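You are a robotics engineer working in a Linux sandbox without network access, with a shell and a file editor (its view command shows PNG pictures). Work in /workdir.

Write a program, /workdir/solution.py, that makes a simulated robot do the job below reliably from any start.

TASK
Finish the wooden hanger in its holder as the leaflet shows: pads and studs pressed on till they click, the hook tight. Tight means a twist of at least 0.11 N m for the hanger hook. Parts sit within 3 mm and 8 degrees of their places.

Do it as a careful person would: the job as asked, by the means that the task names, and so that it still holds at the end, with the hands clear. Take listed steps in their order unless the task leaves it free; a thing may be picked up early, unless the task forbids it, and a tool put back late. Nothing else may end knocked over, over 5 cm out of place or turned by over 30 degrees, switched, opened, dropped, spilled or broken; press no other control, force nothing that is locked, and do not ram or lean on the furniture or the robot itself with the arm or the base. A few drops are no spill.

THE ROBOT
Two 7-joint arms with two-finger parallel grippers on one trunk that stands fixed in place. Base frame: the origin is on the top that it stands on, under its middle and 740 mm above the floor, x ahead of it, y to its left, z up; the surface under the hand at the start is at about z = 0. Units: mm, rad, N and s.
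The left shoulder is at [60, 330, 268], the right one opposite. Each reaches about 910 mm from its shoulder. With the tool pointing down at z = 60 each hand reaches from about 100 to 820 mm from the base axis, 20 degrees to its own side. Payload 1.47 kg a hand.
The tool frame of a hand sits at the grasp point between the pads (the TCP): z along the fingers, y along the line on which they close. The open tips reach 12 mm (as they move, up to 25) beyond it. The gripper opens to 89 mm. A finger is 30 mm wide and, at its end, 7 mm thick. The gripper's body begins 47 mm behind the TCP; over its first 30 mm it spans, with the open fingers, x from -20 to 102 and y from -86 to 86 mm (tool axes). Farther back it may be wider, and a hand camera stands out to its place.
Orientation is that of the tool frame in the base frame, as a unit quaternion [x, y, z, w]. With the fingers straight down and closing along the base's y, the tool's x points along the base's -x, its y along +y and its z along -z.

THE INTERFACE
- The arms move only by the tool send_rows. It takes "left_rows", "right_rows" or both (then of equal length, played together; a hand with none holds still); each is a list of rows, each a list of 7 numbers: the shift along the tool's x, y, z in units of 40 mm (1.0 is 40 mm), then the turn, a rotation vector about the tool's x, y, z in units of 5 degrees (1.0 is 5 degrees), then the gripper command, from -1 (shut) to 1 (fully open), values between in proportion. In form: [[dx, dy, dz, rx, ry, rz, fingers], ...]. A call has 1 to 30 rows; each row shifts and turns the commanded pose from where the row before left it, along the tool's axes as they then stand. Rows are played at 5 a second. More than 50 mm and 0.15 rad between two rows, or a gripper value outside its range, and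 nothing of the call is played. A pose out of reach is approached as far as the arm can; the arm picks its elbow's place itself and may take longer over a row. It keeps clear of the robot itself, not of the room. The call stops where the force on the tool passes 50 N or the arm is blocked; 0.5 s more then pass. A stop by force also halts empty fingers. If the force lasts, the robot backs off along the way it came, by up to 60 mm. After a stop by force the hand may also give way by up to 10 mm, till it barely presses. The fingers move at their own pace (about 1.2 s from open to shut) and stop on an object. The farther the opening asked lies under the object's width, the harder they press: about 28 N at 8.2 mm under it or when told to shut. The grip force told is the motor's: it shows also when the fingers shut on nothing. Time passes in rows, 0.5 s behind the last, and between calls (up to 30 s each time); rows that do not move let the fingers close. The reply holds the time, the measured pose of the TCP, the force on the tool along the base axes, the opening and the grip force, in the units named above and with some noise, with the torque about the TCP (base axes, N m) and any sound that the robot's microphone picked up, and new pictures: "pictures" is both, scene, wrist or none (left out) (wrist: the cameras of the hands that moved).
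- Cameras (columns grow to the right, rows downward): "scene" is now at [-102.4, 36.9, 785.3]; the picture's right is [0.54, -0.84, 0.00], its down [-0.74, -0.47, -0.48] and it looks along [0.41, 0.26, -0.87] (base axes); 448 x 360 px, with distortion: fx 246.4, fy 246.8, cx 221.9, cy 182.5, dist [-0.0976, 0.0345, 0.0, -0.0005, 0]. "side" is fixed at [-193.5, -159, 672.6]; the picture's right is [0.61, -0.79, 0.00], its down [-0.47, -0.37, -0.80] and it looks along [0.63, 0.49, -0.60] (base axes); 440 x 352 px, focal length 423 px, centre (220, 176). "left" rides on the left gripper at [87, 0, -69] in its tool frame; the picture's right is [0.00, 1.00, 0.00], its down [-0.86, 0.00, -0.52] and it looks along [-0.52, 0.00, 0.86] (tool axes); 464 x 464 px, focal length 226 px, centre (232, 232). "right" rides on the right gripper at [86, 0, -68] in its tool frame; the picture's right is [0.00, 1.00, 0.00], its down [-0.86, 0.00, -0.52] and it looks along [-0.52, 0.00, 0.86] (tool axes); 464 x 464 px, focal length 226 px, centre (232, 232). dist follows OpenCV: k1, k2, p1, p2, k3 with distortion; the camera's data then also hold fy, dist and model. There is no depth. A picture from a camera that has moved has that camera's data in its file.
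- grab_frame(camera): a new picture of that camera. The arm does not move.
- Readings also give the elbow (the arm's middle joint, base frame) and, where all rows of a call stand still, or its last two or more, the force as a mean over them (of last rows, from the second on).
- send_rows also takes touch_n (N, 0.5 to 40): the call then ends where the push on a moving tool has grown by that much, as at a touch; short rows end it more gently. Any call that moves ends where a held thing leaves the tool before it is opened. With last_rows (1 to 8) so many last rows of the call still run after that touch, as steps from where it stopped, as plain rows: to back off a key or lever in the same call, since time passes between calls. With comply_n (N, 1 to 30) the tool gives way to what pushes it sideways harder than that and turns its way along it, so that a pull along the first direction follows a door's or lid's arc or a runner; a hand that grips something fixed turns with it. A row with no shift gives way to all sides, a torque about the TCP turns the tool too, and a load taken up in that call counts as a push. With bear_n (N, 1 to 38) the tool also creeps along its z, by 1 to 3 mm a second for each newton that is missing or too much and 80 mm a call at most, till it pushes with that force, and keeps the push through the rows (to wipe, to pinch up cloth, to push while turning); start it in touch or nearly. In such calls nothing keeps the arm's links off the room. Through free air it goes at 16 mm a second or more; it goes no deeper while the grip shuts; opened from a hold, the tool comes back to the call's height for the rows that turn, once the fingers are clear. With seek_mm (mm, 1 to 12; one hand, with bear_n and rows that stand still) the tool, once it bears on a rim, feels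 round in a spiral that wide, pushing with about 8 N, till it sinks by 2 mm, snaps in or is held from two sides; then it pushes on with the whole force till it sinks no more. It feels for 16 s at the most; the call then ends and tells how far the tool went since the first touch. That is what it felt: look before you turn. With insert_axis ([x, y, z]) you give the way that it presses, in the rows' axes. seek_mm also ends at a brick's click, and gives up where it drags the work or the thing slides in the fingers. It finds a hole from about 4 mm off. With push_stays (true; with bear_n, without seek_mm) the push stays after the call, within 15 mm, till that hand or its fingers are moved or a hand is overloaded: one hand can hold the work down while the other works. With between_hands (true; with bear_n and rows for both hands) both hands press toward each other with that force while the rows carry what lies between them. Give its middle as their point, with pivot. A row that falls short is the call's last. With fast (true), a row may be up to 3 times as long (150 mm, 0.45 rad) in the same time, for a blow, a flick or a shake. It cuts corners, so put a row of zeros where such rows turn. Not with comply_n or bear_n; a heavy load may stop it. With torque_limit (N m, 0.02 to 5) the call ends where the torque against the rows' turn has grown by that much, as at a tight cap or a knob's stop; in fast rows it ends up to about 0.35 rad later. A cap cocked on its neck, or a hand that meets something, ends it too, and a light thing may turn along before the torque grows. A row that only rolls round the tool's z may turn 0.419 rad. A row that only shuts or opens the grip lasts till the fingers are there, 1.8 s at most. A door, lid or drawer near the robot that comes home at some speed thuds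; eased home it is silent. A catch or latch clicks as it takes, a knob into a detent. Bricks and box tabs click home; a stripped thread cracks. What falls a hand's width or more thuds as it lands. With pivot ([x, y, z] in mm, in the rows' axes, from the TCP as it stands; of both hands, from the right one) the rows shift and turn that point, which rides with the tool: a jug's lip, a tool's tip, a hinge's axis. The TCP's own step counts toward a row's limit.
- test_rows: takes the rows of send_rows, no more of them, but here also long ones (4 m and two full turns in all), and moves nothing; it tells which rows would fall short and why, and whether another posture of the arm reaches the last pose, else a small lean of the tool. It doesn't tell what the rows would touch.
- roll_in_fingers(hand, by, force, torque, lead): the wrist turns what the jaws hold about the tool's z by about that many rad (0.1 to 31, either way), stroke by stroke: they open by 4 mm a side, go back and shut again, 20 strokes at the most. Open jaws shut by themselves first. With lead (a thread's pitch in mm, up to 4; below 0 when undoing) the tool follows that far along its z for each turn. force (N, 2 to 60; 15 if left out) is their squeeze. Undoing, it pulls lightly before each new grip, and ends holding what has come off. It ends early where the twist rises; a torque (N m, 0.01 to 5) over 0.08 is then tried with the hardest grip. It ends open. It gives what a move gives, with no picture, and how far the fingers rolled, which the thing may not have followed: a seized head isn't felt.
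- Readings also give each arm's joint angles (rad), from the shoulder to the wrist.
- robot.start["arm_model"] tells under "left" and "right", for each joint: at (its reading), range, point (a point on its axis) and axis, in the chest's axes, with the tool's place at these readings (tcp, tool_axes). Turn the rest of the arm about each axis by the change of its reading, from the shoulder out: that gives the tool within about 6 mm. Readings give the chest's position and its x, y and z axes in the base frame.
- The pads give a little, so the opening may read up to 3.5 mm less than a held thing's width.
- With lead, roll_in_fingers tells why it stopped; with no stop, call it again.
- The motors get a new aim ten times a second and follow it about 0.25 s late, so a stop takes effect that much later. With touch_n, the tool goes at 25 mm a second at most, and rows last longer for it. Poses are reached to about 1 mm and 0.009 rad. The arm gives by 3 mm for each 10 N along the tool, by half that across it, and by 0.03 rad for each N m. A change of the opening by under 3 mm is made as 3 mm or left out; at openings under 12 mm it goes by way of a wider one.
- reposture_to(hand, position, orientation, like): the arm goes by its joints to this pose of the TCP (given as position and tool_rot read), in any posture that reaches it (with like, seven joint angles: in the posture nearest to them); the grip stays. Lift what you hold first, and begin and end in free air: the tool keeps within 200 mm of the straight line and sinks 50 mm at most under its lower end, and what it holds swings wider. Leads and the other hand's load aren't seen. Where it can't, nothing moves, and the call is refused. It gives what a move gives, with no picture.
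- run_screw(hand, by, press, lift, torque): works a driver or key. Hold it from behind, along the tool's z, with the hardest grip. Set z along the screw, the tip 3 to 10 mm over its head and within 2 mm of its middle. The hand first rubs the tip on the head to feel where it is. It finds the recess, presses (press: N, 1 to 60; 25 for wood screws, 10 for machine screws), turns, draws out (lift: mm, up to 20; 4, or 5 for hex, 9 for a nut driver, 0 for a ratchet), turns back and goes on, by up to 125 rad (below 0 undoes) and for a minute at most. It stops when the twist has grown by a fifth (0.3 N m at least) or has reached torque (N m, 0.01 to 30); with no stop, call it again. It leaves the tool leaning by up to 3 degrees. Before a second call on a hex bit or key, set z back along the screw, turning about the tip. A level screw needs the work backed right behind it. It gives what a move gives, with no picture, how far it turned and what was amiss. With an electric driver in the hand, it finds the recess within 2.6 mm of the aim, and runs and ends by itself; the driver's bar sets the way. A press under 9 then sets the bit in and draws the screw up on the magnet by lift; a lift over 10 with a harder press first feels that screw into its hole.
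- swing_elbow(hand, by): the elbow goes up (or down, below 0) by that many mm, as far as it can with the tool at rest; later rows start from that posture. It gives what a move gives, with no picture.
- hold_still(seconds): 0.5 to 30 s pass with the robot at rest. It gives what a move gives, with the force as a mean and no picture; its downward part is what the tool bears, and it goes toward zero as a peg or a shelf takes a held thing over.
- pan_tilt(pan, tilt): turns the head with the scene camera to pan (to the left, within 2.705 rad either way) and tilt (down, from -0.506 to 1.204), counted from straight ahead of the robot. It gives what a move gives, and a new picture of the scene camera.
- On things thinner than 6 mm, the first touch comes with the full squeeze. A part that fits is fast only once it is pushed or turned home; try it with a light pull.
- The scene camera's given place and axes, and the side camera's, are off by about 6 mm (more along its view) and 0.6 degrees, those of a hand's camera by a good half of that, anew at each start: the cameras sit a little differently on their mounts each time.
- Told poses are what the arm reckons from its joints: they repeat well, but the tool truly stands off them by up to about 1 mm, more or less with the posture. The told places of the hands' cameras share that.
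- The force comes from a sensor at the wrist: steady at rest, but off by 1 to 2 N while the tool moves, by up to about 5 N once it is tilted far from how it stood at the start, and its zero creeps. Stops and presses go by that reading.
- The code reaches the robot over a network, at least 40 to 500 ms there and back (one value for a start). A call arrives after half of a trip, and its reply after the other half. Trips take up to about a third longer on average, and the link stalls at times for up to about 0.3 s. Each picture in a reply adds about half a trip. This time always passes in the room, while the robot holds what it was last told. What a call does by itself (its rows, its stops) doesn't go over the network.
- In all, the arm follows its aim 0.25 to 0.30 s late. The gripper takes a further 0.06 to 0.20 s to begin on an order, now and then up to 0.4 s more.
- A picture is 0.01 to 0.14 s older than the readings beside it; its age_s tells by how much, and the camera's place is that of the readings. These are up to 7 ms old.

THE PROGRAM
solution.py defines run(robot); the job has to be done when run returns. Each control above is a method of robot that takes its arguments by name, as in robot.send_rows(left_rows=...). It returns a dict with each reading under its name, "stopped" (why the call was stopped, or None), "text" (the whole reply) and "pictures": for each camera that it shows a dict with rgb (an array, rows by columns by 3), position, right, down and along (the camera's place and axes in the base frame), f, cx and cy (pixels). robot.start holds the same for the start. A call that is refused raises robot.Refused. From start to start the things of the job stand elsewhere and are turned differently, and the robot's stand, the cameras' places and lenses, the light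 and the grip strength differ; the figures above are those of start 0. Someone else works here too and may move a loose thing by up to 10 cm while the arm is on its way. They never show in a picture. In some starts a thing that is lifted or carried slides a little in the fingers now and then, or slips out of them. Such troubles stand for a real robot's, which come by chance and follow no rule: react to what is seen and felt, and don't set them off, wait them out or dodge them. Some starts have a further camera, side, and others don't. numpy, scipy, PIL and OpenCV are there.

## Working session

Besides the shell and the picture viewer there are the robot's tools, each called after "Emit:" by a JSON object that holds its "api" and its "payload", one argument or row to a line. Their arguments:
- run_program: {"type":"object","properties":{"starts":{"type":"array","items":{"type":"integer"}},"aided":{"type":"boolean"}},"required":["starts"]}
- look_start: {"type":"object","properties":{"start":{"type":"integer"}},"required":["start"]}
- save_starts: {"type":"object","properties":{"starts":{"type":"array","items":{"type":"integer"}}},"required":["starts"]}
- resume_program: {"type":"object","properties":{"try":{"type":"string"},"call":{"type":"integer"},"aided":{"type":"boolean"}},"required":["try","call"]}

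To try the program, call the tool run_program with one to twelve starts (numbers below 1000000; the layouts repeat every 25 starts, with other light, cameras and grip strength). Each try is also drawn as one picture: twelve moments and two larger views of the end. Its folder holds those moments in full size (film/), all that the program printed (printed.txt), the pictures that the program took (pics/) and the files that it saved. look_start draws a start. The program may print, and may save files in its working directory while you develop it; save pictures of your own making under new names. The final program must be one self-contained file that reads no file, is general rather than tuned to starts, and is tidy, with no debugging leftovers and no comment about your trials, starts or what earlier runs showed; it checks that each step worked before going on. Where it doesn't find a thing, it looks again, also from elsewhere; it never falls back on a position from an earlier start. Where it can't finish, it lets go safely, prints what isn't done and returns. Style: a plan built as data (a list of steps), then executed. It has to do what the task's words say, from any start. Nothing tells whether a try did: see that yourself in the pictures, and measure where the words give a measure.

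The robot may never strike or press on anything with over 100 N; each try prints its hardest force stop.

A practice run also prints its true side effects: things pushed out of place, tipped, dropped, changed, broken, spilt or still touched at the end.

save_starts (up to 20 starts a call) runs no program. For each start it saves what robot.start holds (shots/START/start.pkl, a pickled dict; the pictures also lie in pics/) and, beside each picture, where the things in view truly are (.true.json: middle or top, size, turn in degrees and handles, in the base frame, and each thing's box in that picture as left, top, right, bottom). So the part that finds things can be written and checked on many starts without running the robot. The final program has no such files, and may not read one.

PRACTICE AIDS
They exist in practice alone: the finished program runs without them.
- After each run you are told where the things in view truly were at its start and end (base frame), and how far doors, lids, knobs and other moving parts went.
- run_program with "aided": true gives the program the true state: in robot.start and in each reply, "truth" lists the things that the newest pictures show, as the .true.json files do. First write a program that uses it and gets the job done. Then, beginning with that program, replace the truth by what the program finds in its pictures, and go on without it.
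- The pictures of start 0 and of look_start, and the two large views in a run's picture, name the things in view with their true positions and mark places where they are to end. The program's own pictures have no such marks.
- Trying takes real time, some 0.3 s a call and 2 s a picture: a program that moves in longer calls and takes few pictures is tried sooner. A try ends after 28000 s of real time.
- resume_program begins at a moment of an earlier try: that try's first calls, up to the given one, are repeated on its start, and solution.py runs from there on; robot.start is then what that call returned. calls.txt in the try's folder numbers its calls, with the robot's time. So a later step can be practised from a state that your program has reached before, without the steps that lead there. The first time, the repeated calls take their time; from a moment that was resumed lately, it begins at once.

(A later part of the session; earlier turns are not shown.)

```bash
cd /workdir && cat src/65_vision.py src/70_eyes.py
```

```text
# ---------------------------------------------------------------- pictures

def blurred(image, sigma):
    return cv2.GaussianBlur(np.asarray(image, np.float32), (0, 0), sigma)


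def grown(mask, pixels):
    disc = cv2.getStructuringElement(cv2.MORPH_ELLIPSE, (2 * pixels + 1, 2 * pixels + 1))
    return cv2.dilate(mask.astype(np.uint8), disc) > 0


def shrunk(mask, pixels):
    return ~grown(~mask, pixels)


def sample(image, pixels):
    return cv2.remap(np.asarray(image, np.float32), pixels.astype(np.float32), None, cv2.INTER_LINEAR)


class View:
    """A picture of a hand's camera. The mount, which the camera's views share, corrects its told pose."""

    def __init__(self, picture, tool, opening, mount):
        axes = np.c_[picture["right"], picture["down"], picture["along"]]
        self.told = pose(picture["position"], Rotation.from_matrix(axes).as_rotvec())
        self.mount, self.tool, self.opening = mount, tool, opening
        self.focal, self.centre = picture["f"], np.array([picture["cx"], picture["cy"]]) - 0.5
        self.size = np.array(picture["rgb"].shape[1::-1])
        red, green, blue = np.moveaxis(np.log(blurred(picture["rgb"], 0.5) + 4), 2, 0)
        self.tones = np.dstack([red - green, green - blue, (red + green + blue) / 3])
        self.unhidden = ~self.mask(hand_shape(opening), tool, 4)
        self.bare, self.scores = None, {}

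    @property
    def pose(self):
        return self.told @ self.mount

    @property
    def eye(self):
        return self.pose[:3, 3]

    def pixels(self, local):
        return local[..., :2] / np.maximum(local[..., 2:], 1) * self.focal + self.centre

    def project(self, points):
        return self.pixels(apply(inverse(self.pose), points))

    def scale(self, point):
        """Pixels to the mm at this point."""
        return self.focal / max(apply(inverse(self.pose), [point])[0, 2], 40)

    def on_level(self, pixels, z=0.0):
        """Where the rays of these pixels meet a level plane."""
        rays = np.concatenate([(pixels - self.centre) / self.focal, np.ones_like(pixels[..., :1])], -1) @ self.pose[:3, :3].T
        return self.eye + rays * (z - self.eye[2]) / np.minimum(rays[..., 2:], -0.01)

    def draw(self, shape, frame, corner, size, fineness=1):
        """The shape's silhouette in a window of the picture, from 0 to 1."""
        canvas = np.zeros((size[1] * fineness, size[0] * fineness), np.uint8)
        to_camera = inverse(self.pose) @ frame
        for solid in shape:
            local = apply(to_camera, solid.corners)
            ahead = local[:, 2] > 15
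            if not ahead.all():
                front, back = local[ahead][:, None], local[~ahead]
                cuts = front + (back - front) * (front[..., 2:] - 15) / (front[..., 2:] - back[:, 2:])
                local = np.vstack([local[ahead], cuts.reshape(-1, 3)])
            if len(local):
                outline = ((self.pixels(local) - corner + 0.5) * fineness - 0.5) * 8
                cv2.fillConvexPoly(canvas, cv2.convexHull(np.rint(outline).astype(np.int32)), 255, shift=3)
        return cv2.resize(canvas, tuple(size), interpolation=cv2.INTER_AREA) / np.float32(255)

    def mask(self, shape, frame=np.eye(4), margin=1):
        return grown(self.draw(shape, frame, (0, 0), self.size) > 0, margin)

    def sort_colours(self, table, screens):
        """Scores each pixel for the colours of the job's things, as they differ from the table's wood."""
        pixels = np.dstack(np.meshgrid(*map(np.arange, self.size))).astype(float)
        self.bare = self.unhidden & on_grid(table, self.on_level(pixels)) & ~self.mask(screens)
        wood = np.median(self.tones[self.bare if self.bare.sum() > 2000 else self.unhidden], axis=0)
        red, yellow, light = np.moveaxis(self.tones - wood, 2, 0)
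        warmth, rosiness = red + yellow, red - 0.7 * yellow
        woody = (np.abs(blurred(rosiness, 1)) < 0.05) & (np.abs(blurred(warmth, 1)) < 0.17) & (light > -0.6)
        # Glare pales the wood, so paleness counts from that of the wood close by.
        level = np.clip(128 + 250 * np.where(self.bare, warmth, 0), 0, 255).astype(np.uint8)
        paleness = ((cv2.medianBlur(level, 2 * int(12000 / self.eye[2]) + 1) - 128.0) / 250 - warmth) / 0.28
        scores = {"wood": woody, "pink": rosiness / 0.5, "yellow": (yellow - 2.2 * np.maximum(red, 0)) / 0.8,
                  "pale": np.minimum(paleness, 2 - np.abs(rosiness) / 0.08), "paper": (warmth < -0.15) & (light > 0),
                  "brown": (warmth > 0.2) | ((light < -0.35) & (warmth > -0.3))}
        self.scores = {colour: np.clip(score, -0.2, 1).astype(np.float32) for colour, score in scores.items()}


def table_map(views, colour, z=0.0, screens=()):
    """The share of the views that show this colour over each cell of the table."""
    votes, voters = 0, 0.2
    for view in views:
        pixels = view.project(GRID + z * UP)
        seen = sample(view.unhidden & ~view.mask(screens), pixels)
        votes, voters = votes + seen * sample(view.scores[colour], pixels), voters + seen
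    return votes / voters


def best_placement(layers, yaws, allowed):
    """The frame at which rectangles (xs, ys) collect the highest sum of means of their maps, and that sum."""
    offsets = GRID[:101, :101] - GRID[50, 50]
    best = -np.inf, None
    for yaw in yaws:
        x, y, _ = np.moveaxis(apply(flat_pose(0, 0, -yaw), offsets), 2, 0)
        total = 0
        for values, xs, ys in layers:
            inside = np.clip(np.min([x - xs[0], xs[1] - x, y - ys[0], ys[1] - y], axis=0) / CELL + 0.5, 0, 1)
            total = total + cv2.filter2D(values, -1, inside / inside.sum())
        cell = np.unravel_index(np.where(allowed, total, -np.inf).argmax(), total.shape)
        if total[cell] > best[0]:
            best = total[cell], flat_pose(*GRID[cell][:2], yaw)
    return best[::-1]


# ---------------------------------------------------------------- finding the hanger, the leaflet and the table

def find_hanger(views):
    brown, wood = table_map(views, "brown", 12), table_map(views, "wood", 12)
    layers = [(brown - wood, (-160, 160), (-35, 35))] + [((wood - brown) / 4, xs, ys) for xs, ys in (
        ((-160, 160), (-60, -35)), ((-160, 160), (35, 50)), ((-190, -160), (-35, 35)), ((160, 190), (-35, 35)))]
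    frame, merit = best_placement(layers, np.arange(-180, 0, 2) * DEG, True)
    return frame if merit > 0.8 else None


def find_leaflet(views, world):
    paper, wood = (table_map(views, colour, screens=world.screens()) for colour in ("paper", "wood"))
    layers = [(paper - wood, (-210, 210), (0, 25)), ((wood - paper) / 2, (-210, 210), (-20, 0)),
              ((wood - paper) / 8, (-240, -210), (0, 25)), ((wood - paper) / 8, (210, 240), (0, 25))]
    behind = apply(inverse(world.hanger), GRID)[..., 1] > 30
    frame, merit = best_placement(layers, azimuth(world.hanger[:, 0]) + np.arange(-36, 36, 1.0) * DEG, behind)
    return frame if merit > 0.8 else None


def find_table(views, world):
    """The wood that the holder stands on, with the gaps filled that small things leave in it."""
    under_holder = world.hanger_solids[len(BOARD + PINS)].distance(GRID) < 15
    wood = (table_map(views, "wood", screens=world.screens()) > 0.45) | under_holder
    patches = ndimage.label(grown(shrunk(wood, 1), 1))[0]
    return np.pad(shrunk(grown(patches == np.median(patches[under_holder]), 8), 9)[1:-1, 1:-1], 1)


def visible_edges(view, frame, screens):
    """Points on the hanger's edges that show in the view (hanger's frame), and the way across each in the picture."""
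    eye = apply(inverse(frame), [view.eye])[0]
    segments = []
    for solid in HANGER:
        rim = solid.corners[cv2.convexHull(view.project(apply(frame, solid.corners)).astype(np.float32), returnPoints=False)[:, 0]]
        segments += zip(rim, np.roll(rim, 1, axis=0)) if solid in PINS else solid.creases
    counts = [int(np.linalg.norm(end - start) / 3) + 1 for start, end in segments]
    points = np.vstack([start + (np.arange(n)[:, None] + 0.5) / n * (end - start) for (start, end), n in zip(segments, counts)])
    steps = np.repeat([(end - start) / n for (start, end), n in zip(segments, counts)], counts, axis=0)
    aside = 0.4 * unit(np.cross(steps, points - eye))
    (left, left_normals), (right, right_normals) = (cast(HANGER, eye, unit(points + side * aside - eye)) for side in (-1, 1))
    shown = np.minimum(left, right) > np.linalg.norm(points - eye, axis=1) - 3
    shown &= (np.maximum(left, right) > np.minimum(left, right) + 5) | ((left_normals * right_normals).sum(1) < 0.82)
    pixels = view.project(apply(frame, points))
    shown &= sample(view.unhidden & ~view.mask(screens, margin=4), pixels[None])[0] > 0.99
    shown &= ((pixels > 8) & (pixels < view.size - 9)).all(1)
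    along = view.project(apply(frame, points + steps)) - pixels
    return points[shown], (along[:, ::-1] * (1, -1))[shown]


def fit_hanger(views, frame, screens, leeway, widths):
    """Lays the hanger's edges on those in the views, catching them from ever fewer pixels (widths) away.

    The leeway says how far the frame (x, y, yaw) and the camera's mount (shift, turn) may be expected
    to change. Corrects the mount and returns the frame.
    """
    mount, offsets, leeway = views[0].mount, np.arange(-9, 9.1, 0.5), np.array(leeway)
    total = np.zeros(9)

    def seen(view, points, change):
        camera = view.pose @ pose(change[3:6], change[6:])
        return view.pixels(apply(inverse(camera) @ frame @ flat_pose(*change[:3]), points))

    for width in widths:
        slopes, strengths, lengths = [np.zeros((0, 9))], [np.zeros((0, len(offsets)))], [[]]
        for view in views:
            points, across = visible_edges(view, frame, screens)
            if len(points):
                pixels = seen(view, points, np.zeros(9))
                slopes.append(np.array([((seen(view, points, nudge / 100) - pixels) * unit(across)).sum(1) * 100
                                        for nudge in np.diag(leeway)]).T)
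                tones = sample(view.tones * (1.5, 1.5, 1), pixels[:, None] + offsets[:, None] * unit(across)[:, None])
                strength = (np.gradient(tones, axis=1) ** 2).sum(2)
                strengths.append(strength / (strength.sum(1, keepdims=True) + 0.01))
                lengths.append(np.linalg.norm(across, axis=1))
        slopes, strengths, lengths = np.vstack(slopes), np.vstack(strengths), np.concatenate(lengths)
        change = np.zeros(9)
        for _ in range(15):
            pull = strengths * np.exp(-0.5 * ((offsets - (slopes @ change)[:, None]) / width) ** 2) * lengths[:, None] / 10
            change = np.linalg.solve(slopes.T @ (pull.sum(1)[:, None] * slopes) + np.eye(9), slopes.T @ pull @ offsets - total)
        total += change
        change *= leeway
        frame = frame @ flat_pose(*change[:3])
        mount[:] = mount @ pose(change[3:6], change[6:])
    return frame


# ---------------------------------------------------------------- finding the parts

class Patch:
    """A window of a view round a point, with the scores for one colour."""

    def __init__(self, view, valid, colour, point, radius):
        self.view, self.scale = view, view.scale(point)
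        half = int(radius * self.scale * 1.25) + 4
        self.corner, self.size = np.rint(view.project([point])[0]) - half, (2 * half + 1, 2 * half + 1)
        pixels = self.corner + np.dstack(np.meshgrid(*map(np.arange, self.size)))
        self.valid = sample(valid, pixels) > 0.5
        self.score = sample(view.scores[colour], pixels) * self.valid

    def draw(self, shape, frame):
        return blurred(self.view.draw(shape, frame, self.corner, self.size, 3), 0.8)


def fit_silhouette(shape, posed, patches, nudges, rounds=5):
    """Finds the change for which posed(change) lays the shape's silhouette on the patches' scores.

    Returns it with the support: the correlation of the two, less where the shape is faint or mostly hidden.
    """
    change = np.zeros(len(nudges))
    for turn in range(rounds + 1):
        slopes, errors, matches, weights = [np.eye(len(nudges)) * 0.3], [np.zeros(len(nudges))], [0], [0.05 * len(patches)]
        for patch in [patch for patch in patches if patch.valid.any()]:
            drawn = patch.draw(shape, posed(change))
            near = grown(drawn > 0.2, int(2 + 4 * patch.scale)) & patch.valid
            if drawn[near].sum() < 0.3 * drawn.sum() + 3:
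                continue
            model, score = drawn[near] - drawn[near].mean(), patch.score[near] - patch.score[near].mean()
            gain = max(model @ score / (model @ model + 1e-6), 0)
            matches.append(gain * np.linalg.norm(model) / (np.linalg.norm(score) + 1e-6) * min(1, gain / 0.3))
            weights.append((drawn[near].sum() / drawn.sum()) ** 2 * np.sqrt(patch.scale))
            if turn < rounds:
                slope = np.array([(patch.draw(shape, posed(change + nudge)) - patch.draw(shape, posed(change - nudge)))[near]
                                  for nudge in np.diag(nudges)]).T
                slopes.append(gain * (slope - slope.mean(0)) / 2)
                errors.append(score - gain * model)
        support = np.average(matches, weights=weights)
        step = np.clip(np.linalg.lstsq(np.vstack(slopes), np.concatenate(errors), rcond=None)[0], -4, 4)
        if np.abs(step).max() < 0.1 or support < min(0.1 + 0.1 * turn, 0.3):
            break
        change += step * nudges
    return change, support


def rough_guesses(kind, patch):
    """For each way to rest, the places where the part best matches the patch."""
    guesses = []
    for rest, lie in kind.rests.items():
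        resting = Part(kind, rest, np.eye(4))
        height, turns = resting.middle[2], resting.symmetry
        centre = patch.corner + patch.size[0] // 2
        reach = patch.size[0] // 4
        matches = []
        for yaw in np.arange(0, 360 / turns, 15) * DEG:
            drawn = patch.draw(kind.shape, flat_pose(*patch.view.on_level(centre, height)[:2], yaw) @ lie)
            near = grown(drawn > 0.2, int(2 + 4 * patch.scale))
            model = np.float32(near * (drawn - drawn.sum() / max(near.sum(), 1)))
            _, match, _, at = cv2.minMaxLoc(cv2.matchTemplate(np.pad(patch.score, reach), model, cv2.TM_CCORR))
            matches.append((match / (np.linalg.norm(model) + 1), yaw, patch.view.on_level(centre + at - reach, height)))
        for before, (match, yaw, point), after in zip(matches[-1:] + matches, matches, matches[1:] + matches):
            if match >= max(before[0], after[0]):
                guesses.append(Part(kind, rest, flat_pose(*point[:2], yaw), match))
    guesses.sort(key=lambda guess: -guess.support)
    return [guess for guess in guesses[:8] if guess.support >= 0.8 * guesses[0].support]


def find_parts(kind, views, others, near=None):
    """The parts of this kind that the views show beside the others, the best supported first."""
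    hiding = [solid for other in others for solid in placed(other.kind.shape, other.pose)]
    valids = [view.bare & ~view.mask(hiding, margin=2) for view in views]
    radius = np.linalg.norm(np.ptp(corners_of(kind.shape), axis=0)) / 2 + 4
    found = []
    for view, valid in zip(views, valids):
        blobs = grown(valid & (blurred(view.scores[kind.colour] * valid, 0.7) > 0.25), 1)
        _, _, stats, centres = cv2.connectedComponentsWithStats(blobs.astype(np.uint8))
        for (_, _, width, height, _), centre in zip(stats[1:], centres[1:]):
            point = view.on_level(centre, 10 if near is None else near[2])
            scale = view.scale(point)
            if not 0.45 < max(width, height) / scale / radius < 7:
                continue
            if near is not None and np.linalg.norm(point - near) > radius + 15:
                continue
            if any(np.linalg.norm(view.project([part.middle])[0] - centre) < 0.6 * radius * scale
                   for part in found if part.support > 0.75):
                continue
            guesses = rough_guesses(kind, Patch(view, valid, kind.colour, point, 1.3 * radius))
            for guess in guesses:
                patches = [Patch(*seen, kind.colour, guess.middle, radius) for seen in zip(views, valids)]
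                place, lie = guess.place, kind.rests[guess.rest]
                change, guess.support = fit_silhouette(kind.shape, lambda change: place @ flat_pose(*change) @ lie,
                                                       patches, (0.7, 0.7, 1 / radius))
                guess.place = place @ flat_pose(*change)
            found += sorted(guesses, key=lambda guess: -guess.support)[:1]
    found.sort(key=lambda part: -part.support)
    return [part for k, part in enumerate(found)
            if all(np.linalg.norm(part.middle - better.middle) > 0.7 * radius for better in found[:k])]


# ---------------------------------------------------------------- looking with a hand's camera

SURE = 0.6      # support from which a part counts as seen
KIT = {PAD: 2, RING: 1, HOOK: 1, STUD: 2}
# Radius, bearing, yaw and pitch (degrees) of the stances from which the table is surveyed.
SURVEY = [(270, 85, 0, -8), (270, 40, 0, -12), (270, -5, 0, -12), (270, -50, 0, -12),
          (290, -45, -110, 5), (250, 0, -160, 0), (280, 45, 110, 5)]


class Eyes:
    def __init__(self, arm, world):
        self.arm, self.world, self.mount = arm, world, np.eye(4)
        self.lens = apply(inverse(arm.tool), [arm.reading["pictures"][arm.side]["position"]])[0]
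        self.surveys = 0

    def shoot(self):
        self.arm.rest(1, pictures="wrist")
        view = View(self.arm.reading["pictures"][self.arm.side], self.arm.tool, self.arm.opening, self.mount)
        view.sort_colours(self.world.table, self.world.screens())
        return view

    def look_at(self, point, distance, unlike=(), yaw=None):
        """A view of the point from a clear place near by: from another side than other views, or with this yaw of the tool."""
        arm, space = self.arm, Space(self.arm.chain, self.world)
        choices = np.array(list(itertools.product(np.array(ALL_ROUND) * DEG, np.array((-15, 0, 15, 30)) * DEG, (1, 1.3, 1.7, 2.2))))
        sight = np.array([-np.sin(20 * DEG), 0, np.cos(20 * DEG)])
        tools = np.array([tool_pose(point, way, pitch) @ pose(-self.lens - far * distance * sight) for way, pitch, far in choices])
        eyes = apply(tools, [self.lens])[:, 0]
        rays = unit(eyes - point)
        costs = arm.chain.effort(arm.aim, tools) + 3 * choices[:, 2]
        for aside in (10 * heading(way * np.pi / 2) for way in range(4)):
            costs += 1.5 * (cast(self.world.screens(), point + aside, rays)[0] < choices[:, 2] * distance)
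        for view in unlike:
            costs += 12 * np.maximum(0, rays @ unit(view.eye - point) - np.cos(45 * DEG))
        if yaw is not None:
            costs += 4 * np.abs(wrap(choices[:, 0] - yaw)) + 2 * np.abs(choices[:, 1])
        cover = hand_balls(WIDE_OPEN)
        costs[(space.ease(tools, cover) < 0.8) | (space.hand_gaps(moved(tools, -25 * UP), cover) < 5)] = np.inf
        for index in [index for index in np.argsort(costs)[:12:3] if np.isfinite(costs[index])]:
            try:
                arm.travel(tools[index], space)
            except NoWay:
                continue
            return self.shoot()
        raise Trouble("found no place to look from")

    def survey(self):
        """Views from high above; each survey takes them from other places."""
        swerve = (0, 14, -14, 7, -7)[self.surveys % 5]
        self.surveys += 1
        views = []
        for radius, bearing, yaw, pitch in SURVEY:
            stance = np.array([radius + 2 * swerve, (bearing + swerve) * DEG, SAFE_HEIGHT, yaw * DEG, pitch * DEG])
            try:
                self.arm.travel(self.arm.chain.tools(stance), Space(self.arm.chain, self.world))
            except NoWay:
                continue
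            if not views:
                self.arm.fingers(WIDE_OPEN)
            views.append(self.shoot())
        if not views:
            raise Trouble("could not survey the table")
        return views

    def learn_table(self):
        """Finds the hanger, the leaflet, the bare table and the parts, and corrects the camera's mount."""
        world, views = self.world, self.survey()
        leeway = [10, 10, 0.05] + [3] * 3 + [0.01] * 3
        frame = find_hanger(views)
        if frame is None:
            raise Trouble("the hanger was not found")
        world.set_hanger(fit_hanger(views, frame, world.robot_solids, leeway, (4, 2.5, 1.5, 1)))
        leaflet = find_leaflet(views, world)
        if leaflet is None:
            raise Trouble("the leaflet was not found")
        world.set_leaflet(leaflet)
        world.set_table(find_table(views, world))
        self.gather_parts(views)
        for side in (2, 1, 0, -1):
            yaw = azimuth(world.hanger[:, 0]) + side * np.pi / 2
            views.append(self.look_at(world.hanger[:3, 3] + 140 * UP + 15 * heading(yaw), 150, yaw=yaw))
        world.set_hanger(fit_hanger(views, world.hanger, world.robot_solids + world.leaflet_solids, leeway, (3, 2, 1.2, 1)))

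    def gather_parts(self, views):
        """Replaces what is known of the loose parts by what these views show."""
        world = self.world
        for view in views:
            view.sort_colours(world.table, world.screens())
        world.parts = [part for part in world.parts if part.fitted]
        for kind, count in KIT.items():
            missing = count - sum(part.kind is kind for part in world.parts)
            if missing:
                world.parts += [part for part in find_parts(kind, views, world.parts) if part.support > 0.45][:missing]

    def find_again(self, part, views, near):
        """Moves the part to where the views show one like it; tells whether they do."""
        found = find_parts(part.kind, views, [other for other in self.world.parts if other is not part], near)
        if not found or found[0].support < SURE:
            return False
        part.rest, part.place, part.support = found[0].rest, found[0].place, found[0].support
        return True

    def study(self, part):
        """Finds how the part lies, from two close views. If it has gone, looks round for it."""
        for attempt in range(3):
            while len(part.views) < 2:
                part.views.append(self.look_at(part.middle, 165 + part.kind.height / 2, unlike=part.views))
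            if self.find_again(part, part.views, part.middle):
                return
            views, part.views = part.views, []
            if attempt == 2 or not (self.find_again(part, views[-1:], None)
                                    or self.find_again(part, [self.look_at(part.middle, 340, unlike=views)], None)):
                break
        self.world.parts.remove(part)
        raise Trouble(f"the {part.kind.name} is not where it was")

    def confirm(self, part):
        """A last look before gripping: whether the part still lies as it did."""
        rest, middle, view = part.rest, part.middle, self.shoot()
        patch = Patch(view, view.bare, part.kind.colour, middle, part.kind.height)
        drawn = patch.draw(part.kind.shape, part.pose)
        shown = (drawn * patch.valid).sum()
        if shown > 0.3 * drawn.sum() and (drawn * patch.score).sum() < 0.2 * shown:
            part.views = [view]
            return False
        part.views = part.views[-2:] + [view]
        if not self.find_again(part, part.views, middle) or np.linalg.norm(part.middle - middle) > 2.5:
            part.views = [view]
            return False
        return part.rest == rest
```

```bash
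cd /workdir && cat src/80_job.py src/60_arm.py
```

```text
# ---------------------------------------------------------------- moving parts

class Hand:
    """An arm with its camera and its planner."""

    def __init__(self, arm, fitter, world, parking):
        self.arm, self.world, self.parking = arm, world, arm.chain.tools(np.array(parking))
        self.eyes, self.planner = Eyes(arm, world), Planner(arm.chain, fitter.chain, world)
        self.load = None        # the move under way while a part is in the fingers

    def space(self, *without):
        return Space(self.arm.chain, self.world, without)

    def park(self):
        self.arm.travel(self.parking, self.space())

    def take(self, move):
        """Picks the part up and carries it to just above its target."""
        arm, part, grip = self.arm, move.part, move.grip
        arm.fingers(grip.opening)
        self.planner.failures.append(grip)
        arm.travel(moved(move.pick, HOVER * UP), self.space())
        place = part.place
        if not self.eyes.confirm(part):
            raise Trouble(f"the {part.kind.name} does not lie as it seemed to")
        part.place = part.turned_like(place)
        if np.linalg.norm(turn_between(place, part.place)) > 10 * DEG:
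            raise Trouble(f"the {part.kind.name} is not turned as it seemed to be")
        part.views = []
        self.lower(move.pick, force=5)
        if arm.tool[2, 3] > move.pick[2, 3] + 3:
            arm.lift(HOVER)
            raise Trouble(f"the fingers met something on their way to the {part.kind.name}")
        arm.fingers(0)
        if abs(arm.opening - grip.width) > grip.slack:
            opening = arm.opening
            arm.fingers(grip.opening)
            arm.lift(HOVER)
            raise Trouble(f"the fingers closed to {opening} mm on the {part.kind.name}")
        self.load = move
        arm.lift(HOVER)
        self.carry(moved(move.drop, HOVER * UP))
        self.planner.failures.remove(grip)

    def lower(self, goal, force):
        """Goes down to a pose from above it, stopping at a touch."""
        arm = self.arm
        arm.glide(moved(goal, (arm.aim[2, 3] - goal[2, 3]) * UP))
        if not arm.line(moved(goal, 12 * UP), step=4, touch_n=force):
            arm.line(goal, step=2, touch_n=force)

    def carry(self, goal):
        arm, part, grip = self.arm, self.load.part, self.load.grip
        try:
            if arm.opening < min(grip.width / 2, 5):
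                raise Slipped("the part slipped out of the fingers")
            arm.travel(goal, self.space(part), loaded_balls(part, grip))
        except Slipped:
            part.place, self.load = flat_pose(*(arm.tool @ inverse(grip.tool))[:2, 3], 0), None
            raise

    def put_down(self):
        """Sets the load on the table, from above its target."""
        arm, move = self.arm, self.load
        self.lower(moved(move.drop, -2 * UP), force=2.5)
        arm.glide(moved(arm.tool, 0.5 * UP))
        self.let_go()
        move.part.views = [self.eyes.look_at(move.part.middle, 165 + move.part.kind.height / 2)]

    def let_go(self):
        move, self.load = self.load, None
        move.part.place, move.part.rest = move.target, move.grip.rest_after
        self.arm.fingers(release_opening(move.part.kind, move.grip))
        self.arm.lift(HOVER)

    def put_back(self):
        """Returns a load that could not be brought to its target to where it was taken from."""
        part, grip = self.load.part, self.load.grip
        self.load = Move(part, replace(grip, purpose=SHIFT, rest_after=part.rest, tool_after=grip.tool), part.place)
        self.carry(moved(self.load.drop, HOVER * UP))
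        self.put_down()


# ---------------------------------------------------------------- fitting parts

def clicked(arm):
    return "heard" in arm.reading and any(sound in str(arm.reading["heard"]) for sound in ("snap", "click"))


def set_on(hand, sunk, feel):
    """Lowers the load onto its pin, feeling for it where need be, until it is within sunk mm of home.

    Tells whether it clicked in.
    """
    arm, seat = hand.arm, hand.load.drop
    hand.eyes.shoot()
    arm.line(moved(seat, (hand.load.part.kind is RING) * 16 * UP + 18 * UP), step=4, touch_n=4)
    hand.eyes.shoot()
    arm.line(moved(seat, -3 * UP), step=1.2, touch_n=2.5)
    click = clicked(arm)
    for _ in range(3):
        if click or arm.tool[2, 3] < seat[2, 3] + sunk:
            return click
        arm.rest(3, bear_n=feel, seek_mm=4)
        click = clicked(arm)
    if click or arm.tool[2, 3] < seat[2, 3] + sunk:
        return click
    arm.lift(HOVER)
    raise Trouble(f"the {hand.load.part.kind.name} did not go onto its pin")


def press_on(hand):
    """Sets a stud or a pad on its pin and presses on it with the shut fingers till it clicks."""
    arm, move = hand.arm, hand.load
    click = set_on(hand, sunk=4.5, feel=8)
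    hand.let_go()
    arm.fingers(0)
    top = moved(move.drop, (move.target[2, 3] + move.part.kind.height + tip_reach(0) - move.drop[2, 3]) * UP)
    hand.lower(moved(top, -4 * UP), force=3)
    for force in (20, 30, 38):
        if click or abs(arm.tool[2, 3] - top[2, 3] - 1) > 3:
            break
        arm.rest(6, bear_n=force)
        click = clicked(arm)
    height = arm.tool[2, 3] - top[2, 3]
    arm.lift(HOVER)
    if not click:
        raise Trouble(f"the {move.part.kind.name} did not click; its top was felt {height:.1f} mm above home")


def slip_on(hand):
    """Slips the ring over the post."""
    set_on(hand, sunk=8, feel=5)
    hand.arm.line(moved(hand.arm.tool, -10 * UP), step=1.2, touch_n=2.5)
    hand.let_go()


TIGHT = 0.2                 # N m: safely over the 0.11 asked
TIGHTENING_ANGLE = 7 * DEG  # the hook comes tight this far past whole turns from where it was set on


def screw_on(hand):
    """Sets the hook on the thread and turns it by its loop, half a turn at a time, until it is tight."""
    arm, move = hand.arm, hand.load
    set_on(hand, sunk=6.5, feel=5)
    start = moved(move.drop, (arm.tool[2, 3] - move.drop[2, 3]) * UP)
    arm.glide(start)
    for stroke in range(12):
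        arm.rest(3)
        unloaded = arm.read("ft_torque")[2]
        angles = np.r_[np.arange(10, 170, 10), np.arange(170, 181, 2.5)] if stroke < 8 else np.arange(2.5, 181, 2.5)
        if arm.play([start @ pose((0, 0, angle / 400), (0, 0, angle * DEG)) for angle in angles], torque_limit=0.1):
            for _ in range(12):
                arm.play([arm.aim @ pose(turn=(0, 0, 1.5 * DEG))] * 5)
                if arm.read("ft_torque")[2] - unloaded >= TIGHT:
                    hand.let_go()
                    return
        start = arm.aim @ pose(turn=(0, 0, np.pi))
        arm.fingers(64)
        arm.play([arm.aim @ pose(turn=(0, 0, -share * np.pi / 8)) for share in range(1, 9)] + [start])
        arm.fingers(0)
    hand.let_go()
    raise Trouble("the hook did not come tight")


# ---------------------------------------------------------------- the plan

@dataclass(frozen=True)
class Step:
    title: str
    kind: Kind
    home: np.ndarray        # in the hanger's frame
    fit: Callable


PLAN = [
    Step("press on the left stud", STUD, pose((-67, 0, 78)), press_on),
    Step("press on the right stud", STUD, pose((67, 0, 78)), press_on),
    Step("press on the left pad", PAD, pose((-124, 0, 38)), press_on),
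    Step("press on the right pad", PAD, pose((124, 0, 38)), press_on),
    Step("slip the size ring over the post", RING, pose((0, 0, 110)), slip_on),
    Step("screw the hook tight", HOOK, pose((0, 0, 126), (0, 0, TIGHTENING_ANGLE)), screw_on),
]
MOVES_PER_STEP = 16


class Job:
    """The left hand does the work; the right one only shifts parts that the left cannot get at."""

    def __init__(self, robot):
        left, right = Arm(robot, "left"), Arm(robot, "right")
        mast = lathe((0, 90), (900, 90), at=robot.start["pictures"]["scene"]["position"][:2])
        feet = [solid for arm in (left, right) for solid in placed(ARM_FOOT, pose(arm.chain.foot))]
        self.world = World(feet + [mast], left.chain.foot)
        self.worker = Hand(left, left, self.world, parking=(380, 80 * DEG, SAFE_HEIGHT, 0, 0))
        self.helper = Hand(right, left, self.world, parking=(300, -20 * DEG, SAFE_HEIGHT, 110 * DEG, 0))

    def prepare(self):
        self.helper.park()
        for attempts_left in (2, 1, 0):
            try:
                return self.worker.eyes.learn_table()
            except Trouble:
                if not attempts_left:
                    raise

    def loose(self, kind, home):
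        """The loose parts of this kind: those under way first, then the nearest."""
        parts = [part for part in self.world.parts if part.kind is kind and not part.fitted]
        return sorted(parts, key=lambda part: (not part.views, np.linalg.norm(part.middle - home[:3, 3])))

    def choose(self, step):
        """The hand and the move that bring the step nearer."""
        worker, helper, home = self.worker, self.helper, self.world.hanger @ step.home
        if not self.loose(step.kind, home):
            worker.eyes.gather_parts(worker.eyes.survey())
        for part in self.loose(step.kind, home):
            worker.eyes.study(part)
            move = worker.planner.next_move(part, worker.arm.aim, home) or worker.planner.clearing_move(part, worker.arm.aim)
            if move:
                worker.eyes.study(move.part) if move.part is not part else None
                return worker, move
            move = helper.planner.next_move(part, helper.arm.aim)
            if move:
                return helper, move
            part.views = part.views[-1:]
        raise Trouble(f"found no {step.kind.name} that the fingers can get at")

    def do(self, step):
        for _ in range(MOVES_PER_STEP):
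            try:
                self.unload()
                hand, move = self.choose(step)
                if hand is self.helper:
                    self.worker.park()
                hand.take(move)
                if move.grip.purpose == FIT:
                    step.fit(hand)
                    move.part.fitted = True
                    return
                hand.put_down()
            except Trouble as trouble:
                print(f"{step.title}: {trouble}")
        raise Trouble(f"could not {step.title}")

    def unload(self):
        """Puts back what the hands still hold, and gets the helper out of the way."""
        for hand in (self.helper, self.worker):
            if hand.load:
                hand.put_back()
        if np.linalg.norm((self.helper.arm.tool - self.helper.parking)[:3, 3]) > 20:
            self.helper.park()
            for part in self.world.parts:
                part.views = []


def run(robot):
    job, steps = Job(robot), list(PLAN)
    try:
        job.prepare()
        while steps:
            job.do(steps[0])
            steps.pop(0)
    except (Trouble, robot.Refused) as trouble:
        print(f"Stopped: {trouble}")
    for tidy_up in (job.unload, job.worker.park):
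        try:
            tidy_up()
        except (Trouble, robot.Refused) as trouble:
            print(f"While clearing the hands: {trouble}")
    print("Not done: " + "; ".join(step.title for step in steps) if steps else "The hanger is finished.")

# ---------------------------------------------------------------- driving an arm

class NoWay(Trouble):
    """No clear way leads to a pose."""


class Slipped(Trouble):
    """The load has left the fingers."""


class Arm:
    def __init__(self, robot, side):
        self.robot, self.side, self.reading = robot, side, robot.start
        chest = pose(robot.start["chest position"])
        chest[:3, :3] = np.array(robot.start["chest axes"]).T
        self.chain = Chain(robot.start["arm_model"][side], chest)
        self.aim = self.tool                # the commanded pose
        self.asked = self.opening           # the commanded opening

    def read(self, name):
        return np.array(self.reading[f"{self.side}_{name}"], float)

    @property
    def tool(self):
        return pose(self.read("position"), Rotation.from_quat(self.read("tool_rot")).as_rotvec())

    @property
    def opening(self):
        return float(self.read("opening"))

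    def rows(self, poses):
        rows = []
        for first, second in zip([self.aim, *poses], poses):
            shift, turn = (inverse(first) @ second)[:3, 3] / 40, turn_between(first, second) / (5 * DEG)
            rows.append(np.round([*shift, *turn, np.clip(self.asked / 44.4 - 1, -1, 1)], 7).tolist())
        return {f"{self.side}_rows": rows}

    def play(self, poses, pictures="none", **options):
        """Goes through these poses, one a row. Tells why it was stopped, or None."""
        for k in range(0, len(poses), 30):
            some = list(poses[k:k + 30])
            self.reading = self.robot.send_rows(**self.rows(some), pictures=pictures, **options)
            self.aim = some[-1]
            if self.reading["stopped"] or "bear_n" in options:
                self.aim = self.tool
                break
        return self.reading["stopped"]

    def rest(self, rows=2, **options):
        return self.play([self.aim] * rows, **options)

    def settle(self):
        """In free air the tool stands where it is commanded; presses and stops leave that unknown."""
        tool = self.tool
        if np.linalg.norm(tool[:3, 3] - self.aim[:3, 3]) > 1.3 or np.linalg.norm(turn_between(tool, self.aim)) > 0.012:
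            self.aim = tool

    def line(self, goal, step=15.0, **options):
        """Goes straight to the goal."""
        shift, turn = goal[:3, 3] - self.aim[:3, 3], turn_between(self.aim, goal)
        count = int(max(np.linalg.norm(shift) / step, np.linalg.norm(turn) / 0.12)) + 1
        poses = [moved(self.aim, share * shift) @ pose(turn=share * turn) for share in np.arange(1, count + 1) / count]
        return self.play(poses + [goal], **options)

    def glide(self, goal, step=15.0):
        """Goes straight to a goal in free air, and makes sure that it got there."""
        for _ in range(3):
            self.line(goal, step)
            self.settle()
            if np.allclose(self.aim, goal):
                return

    def lift(self, height):
        self.glide(self.chain.tools(self.chain.stances(moved(self.tool, height * UP))), step=10)

    def fingers(self, opening):
        self.asked = opening
        self.rest(3)

    def travel(self, goal, space, cover=None, floor=0.0):
        """Goes to a pose by a clear way."""
        cover = hand_balls(max(self.opening, self.asked)) if cover is None else cover
        self.raise_elbow()
        if not self.follow(goal, space, cover, floor):
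            start, end = (self.chain.stances(tool) for tool in (self.aim, goal))
            above = [self.chain.tools(np.array([300, bearing, SAFE_HEIGHT + 70, np.clip(yaw, -2.8, 2.8), 0]))
                     for _, bearing, _, yaw, _ in (start, end)]
            if not (self.follow(above[0], space, cover) and self.reposture(above[1]) and self.follow(goal, space, cover)):
                raise NoWay("no clear way for the arm")

    def follow(self, goal, space, cover, floor=0.0):
        poses = space.route(self.aim, self.read("joint angles"), goal, cover, floor)
        if poses is None:
            return False
        outline = poses[::-(len(poses) // 30 + 1)][::-1]
        if "fall short" in self.robot.test_rows(**self.rows(list(outline)))["text"]:
            return False
        held = self.opening if self.asked == 0 else 0
        stopped = self.play([*poses, goal])
        self.settle()
        if stopped:
            self.rest(4)
        if self.opening < held / 2 and held > 2:
            raise Slipped("the part slipped out of the fingers")
        if stopped or np.linalg.norm(self.tool[:3, 3] - goal[:3, 3]) > 8:
            raise Trouble(f"the arm did not get there ({stopped})")
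        if not np.allclose(self.aim, goal):
            self.glide(goal)
        return True

    def raise_elbow(self):
        """Rows let the elbow wander sideways; this brings it back up."""
        angles, reached = self.chain.postures(self.aim[None])
        elbow = self.chain.forward(angles)[1][0, 3]
        if reached[0] and np.linalg.norm(elbow - self.read("elbow")) > 60 and elbow[2] > self.read("elbow")[2] + 3:
            try:
                self.reading = self.robot.swing_elbow(hand=self.side, by=float(elbow[2] - self.read("elbow")[2]))
            except self.robot.Refused:
                return
            self.settle()

    def reposture(self, goal):
        try:
            self.reading = self.robot.reposture_to(hand=self.side, position=goal[:3, 3].tolist(),
                                                   orientation=Rotation.from_matrix(goal[:3, :3]).as_quat().tolist(),
                                                   like=self.chain.postures(goal[None])[0][0].tolist())
        except self.robot.Refused:
            return False
        self.aim = goal
        self.settle()
        return True
```

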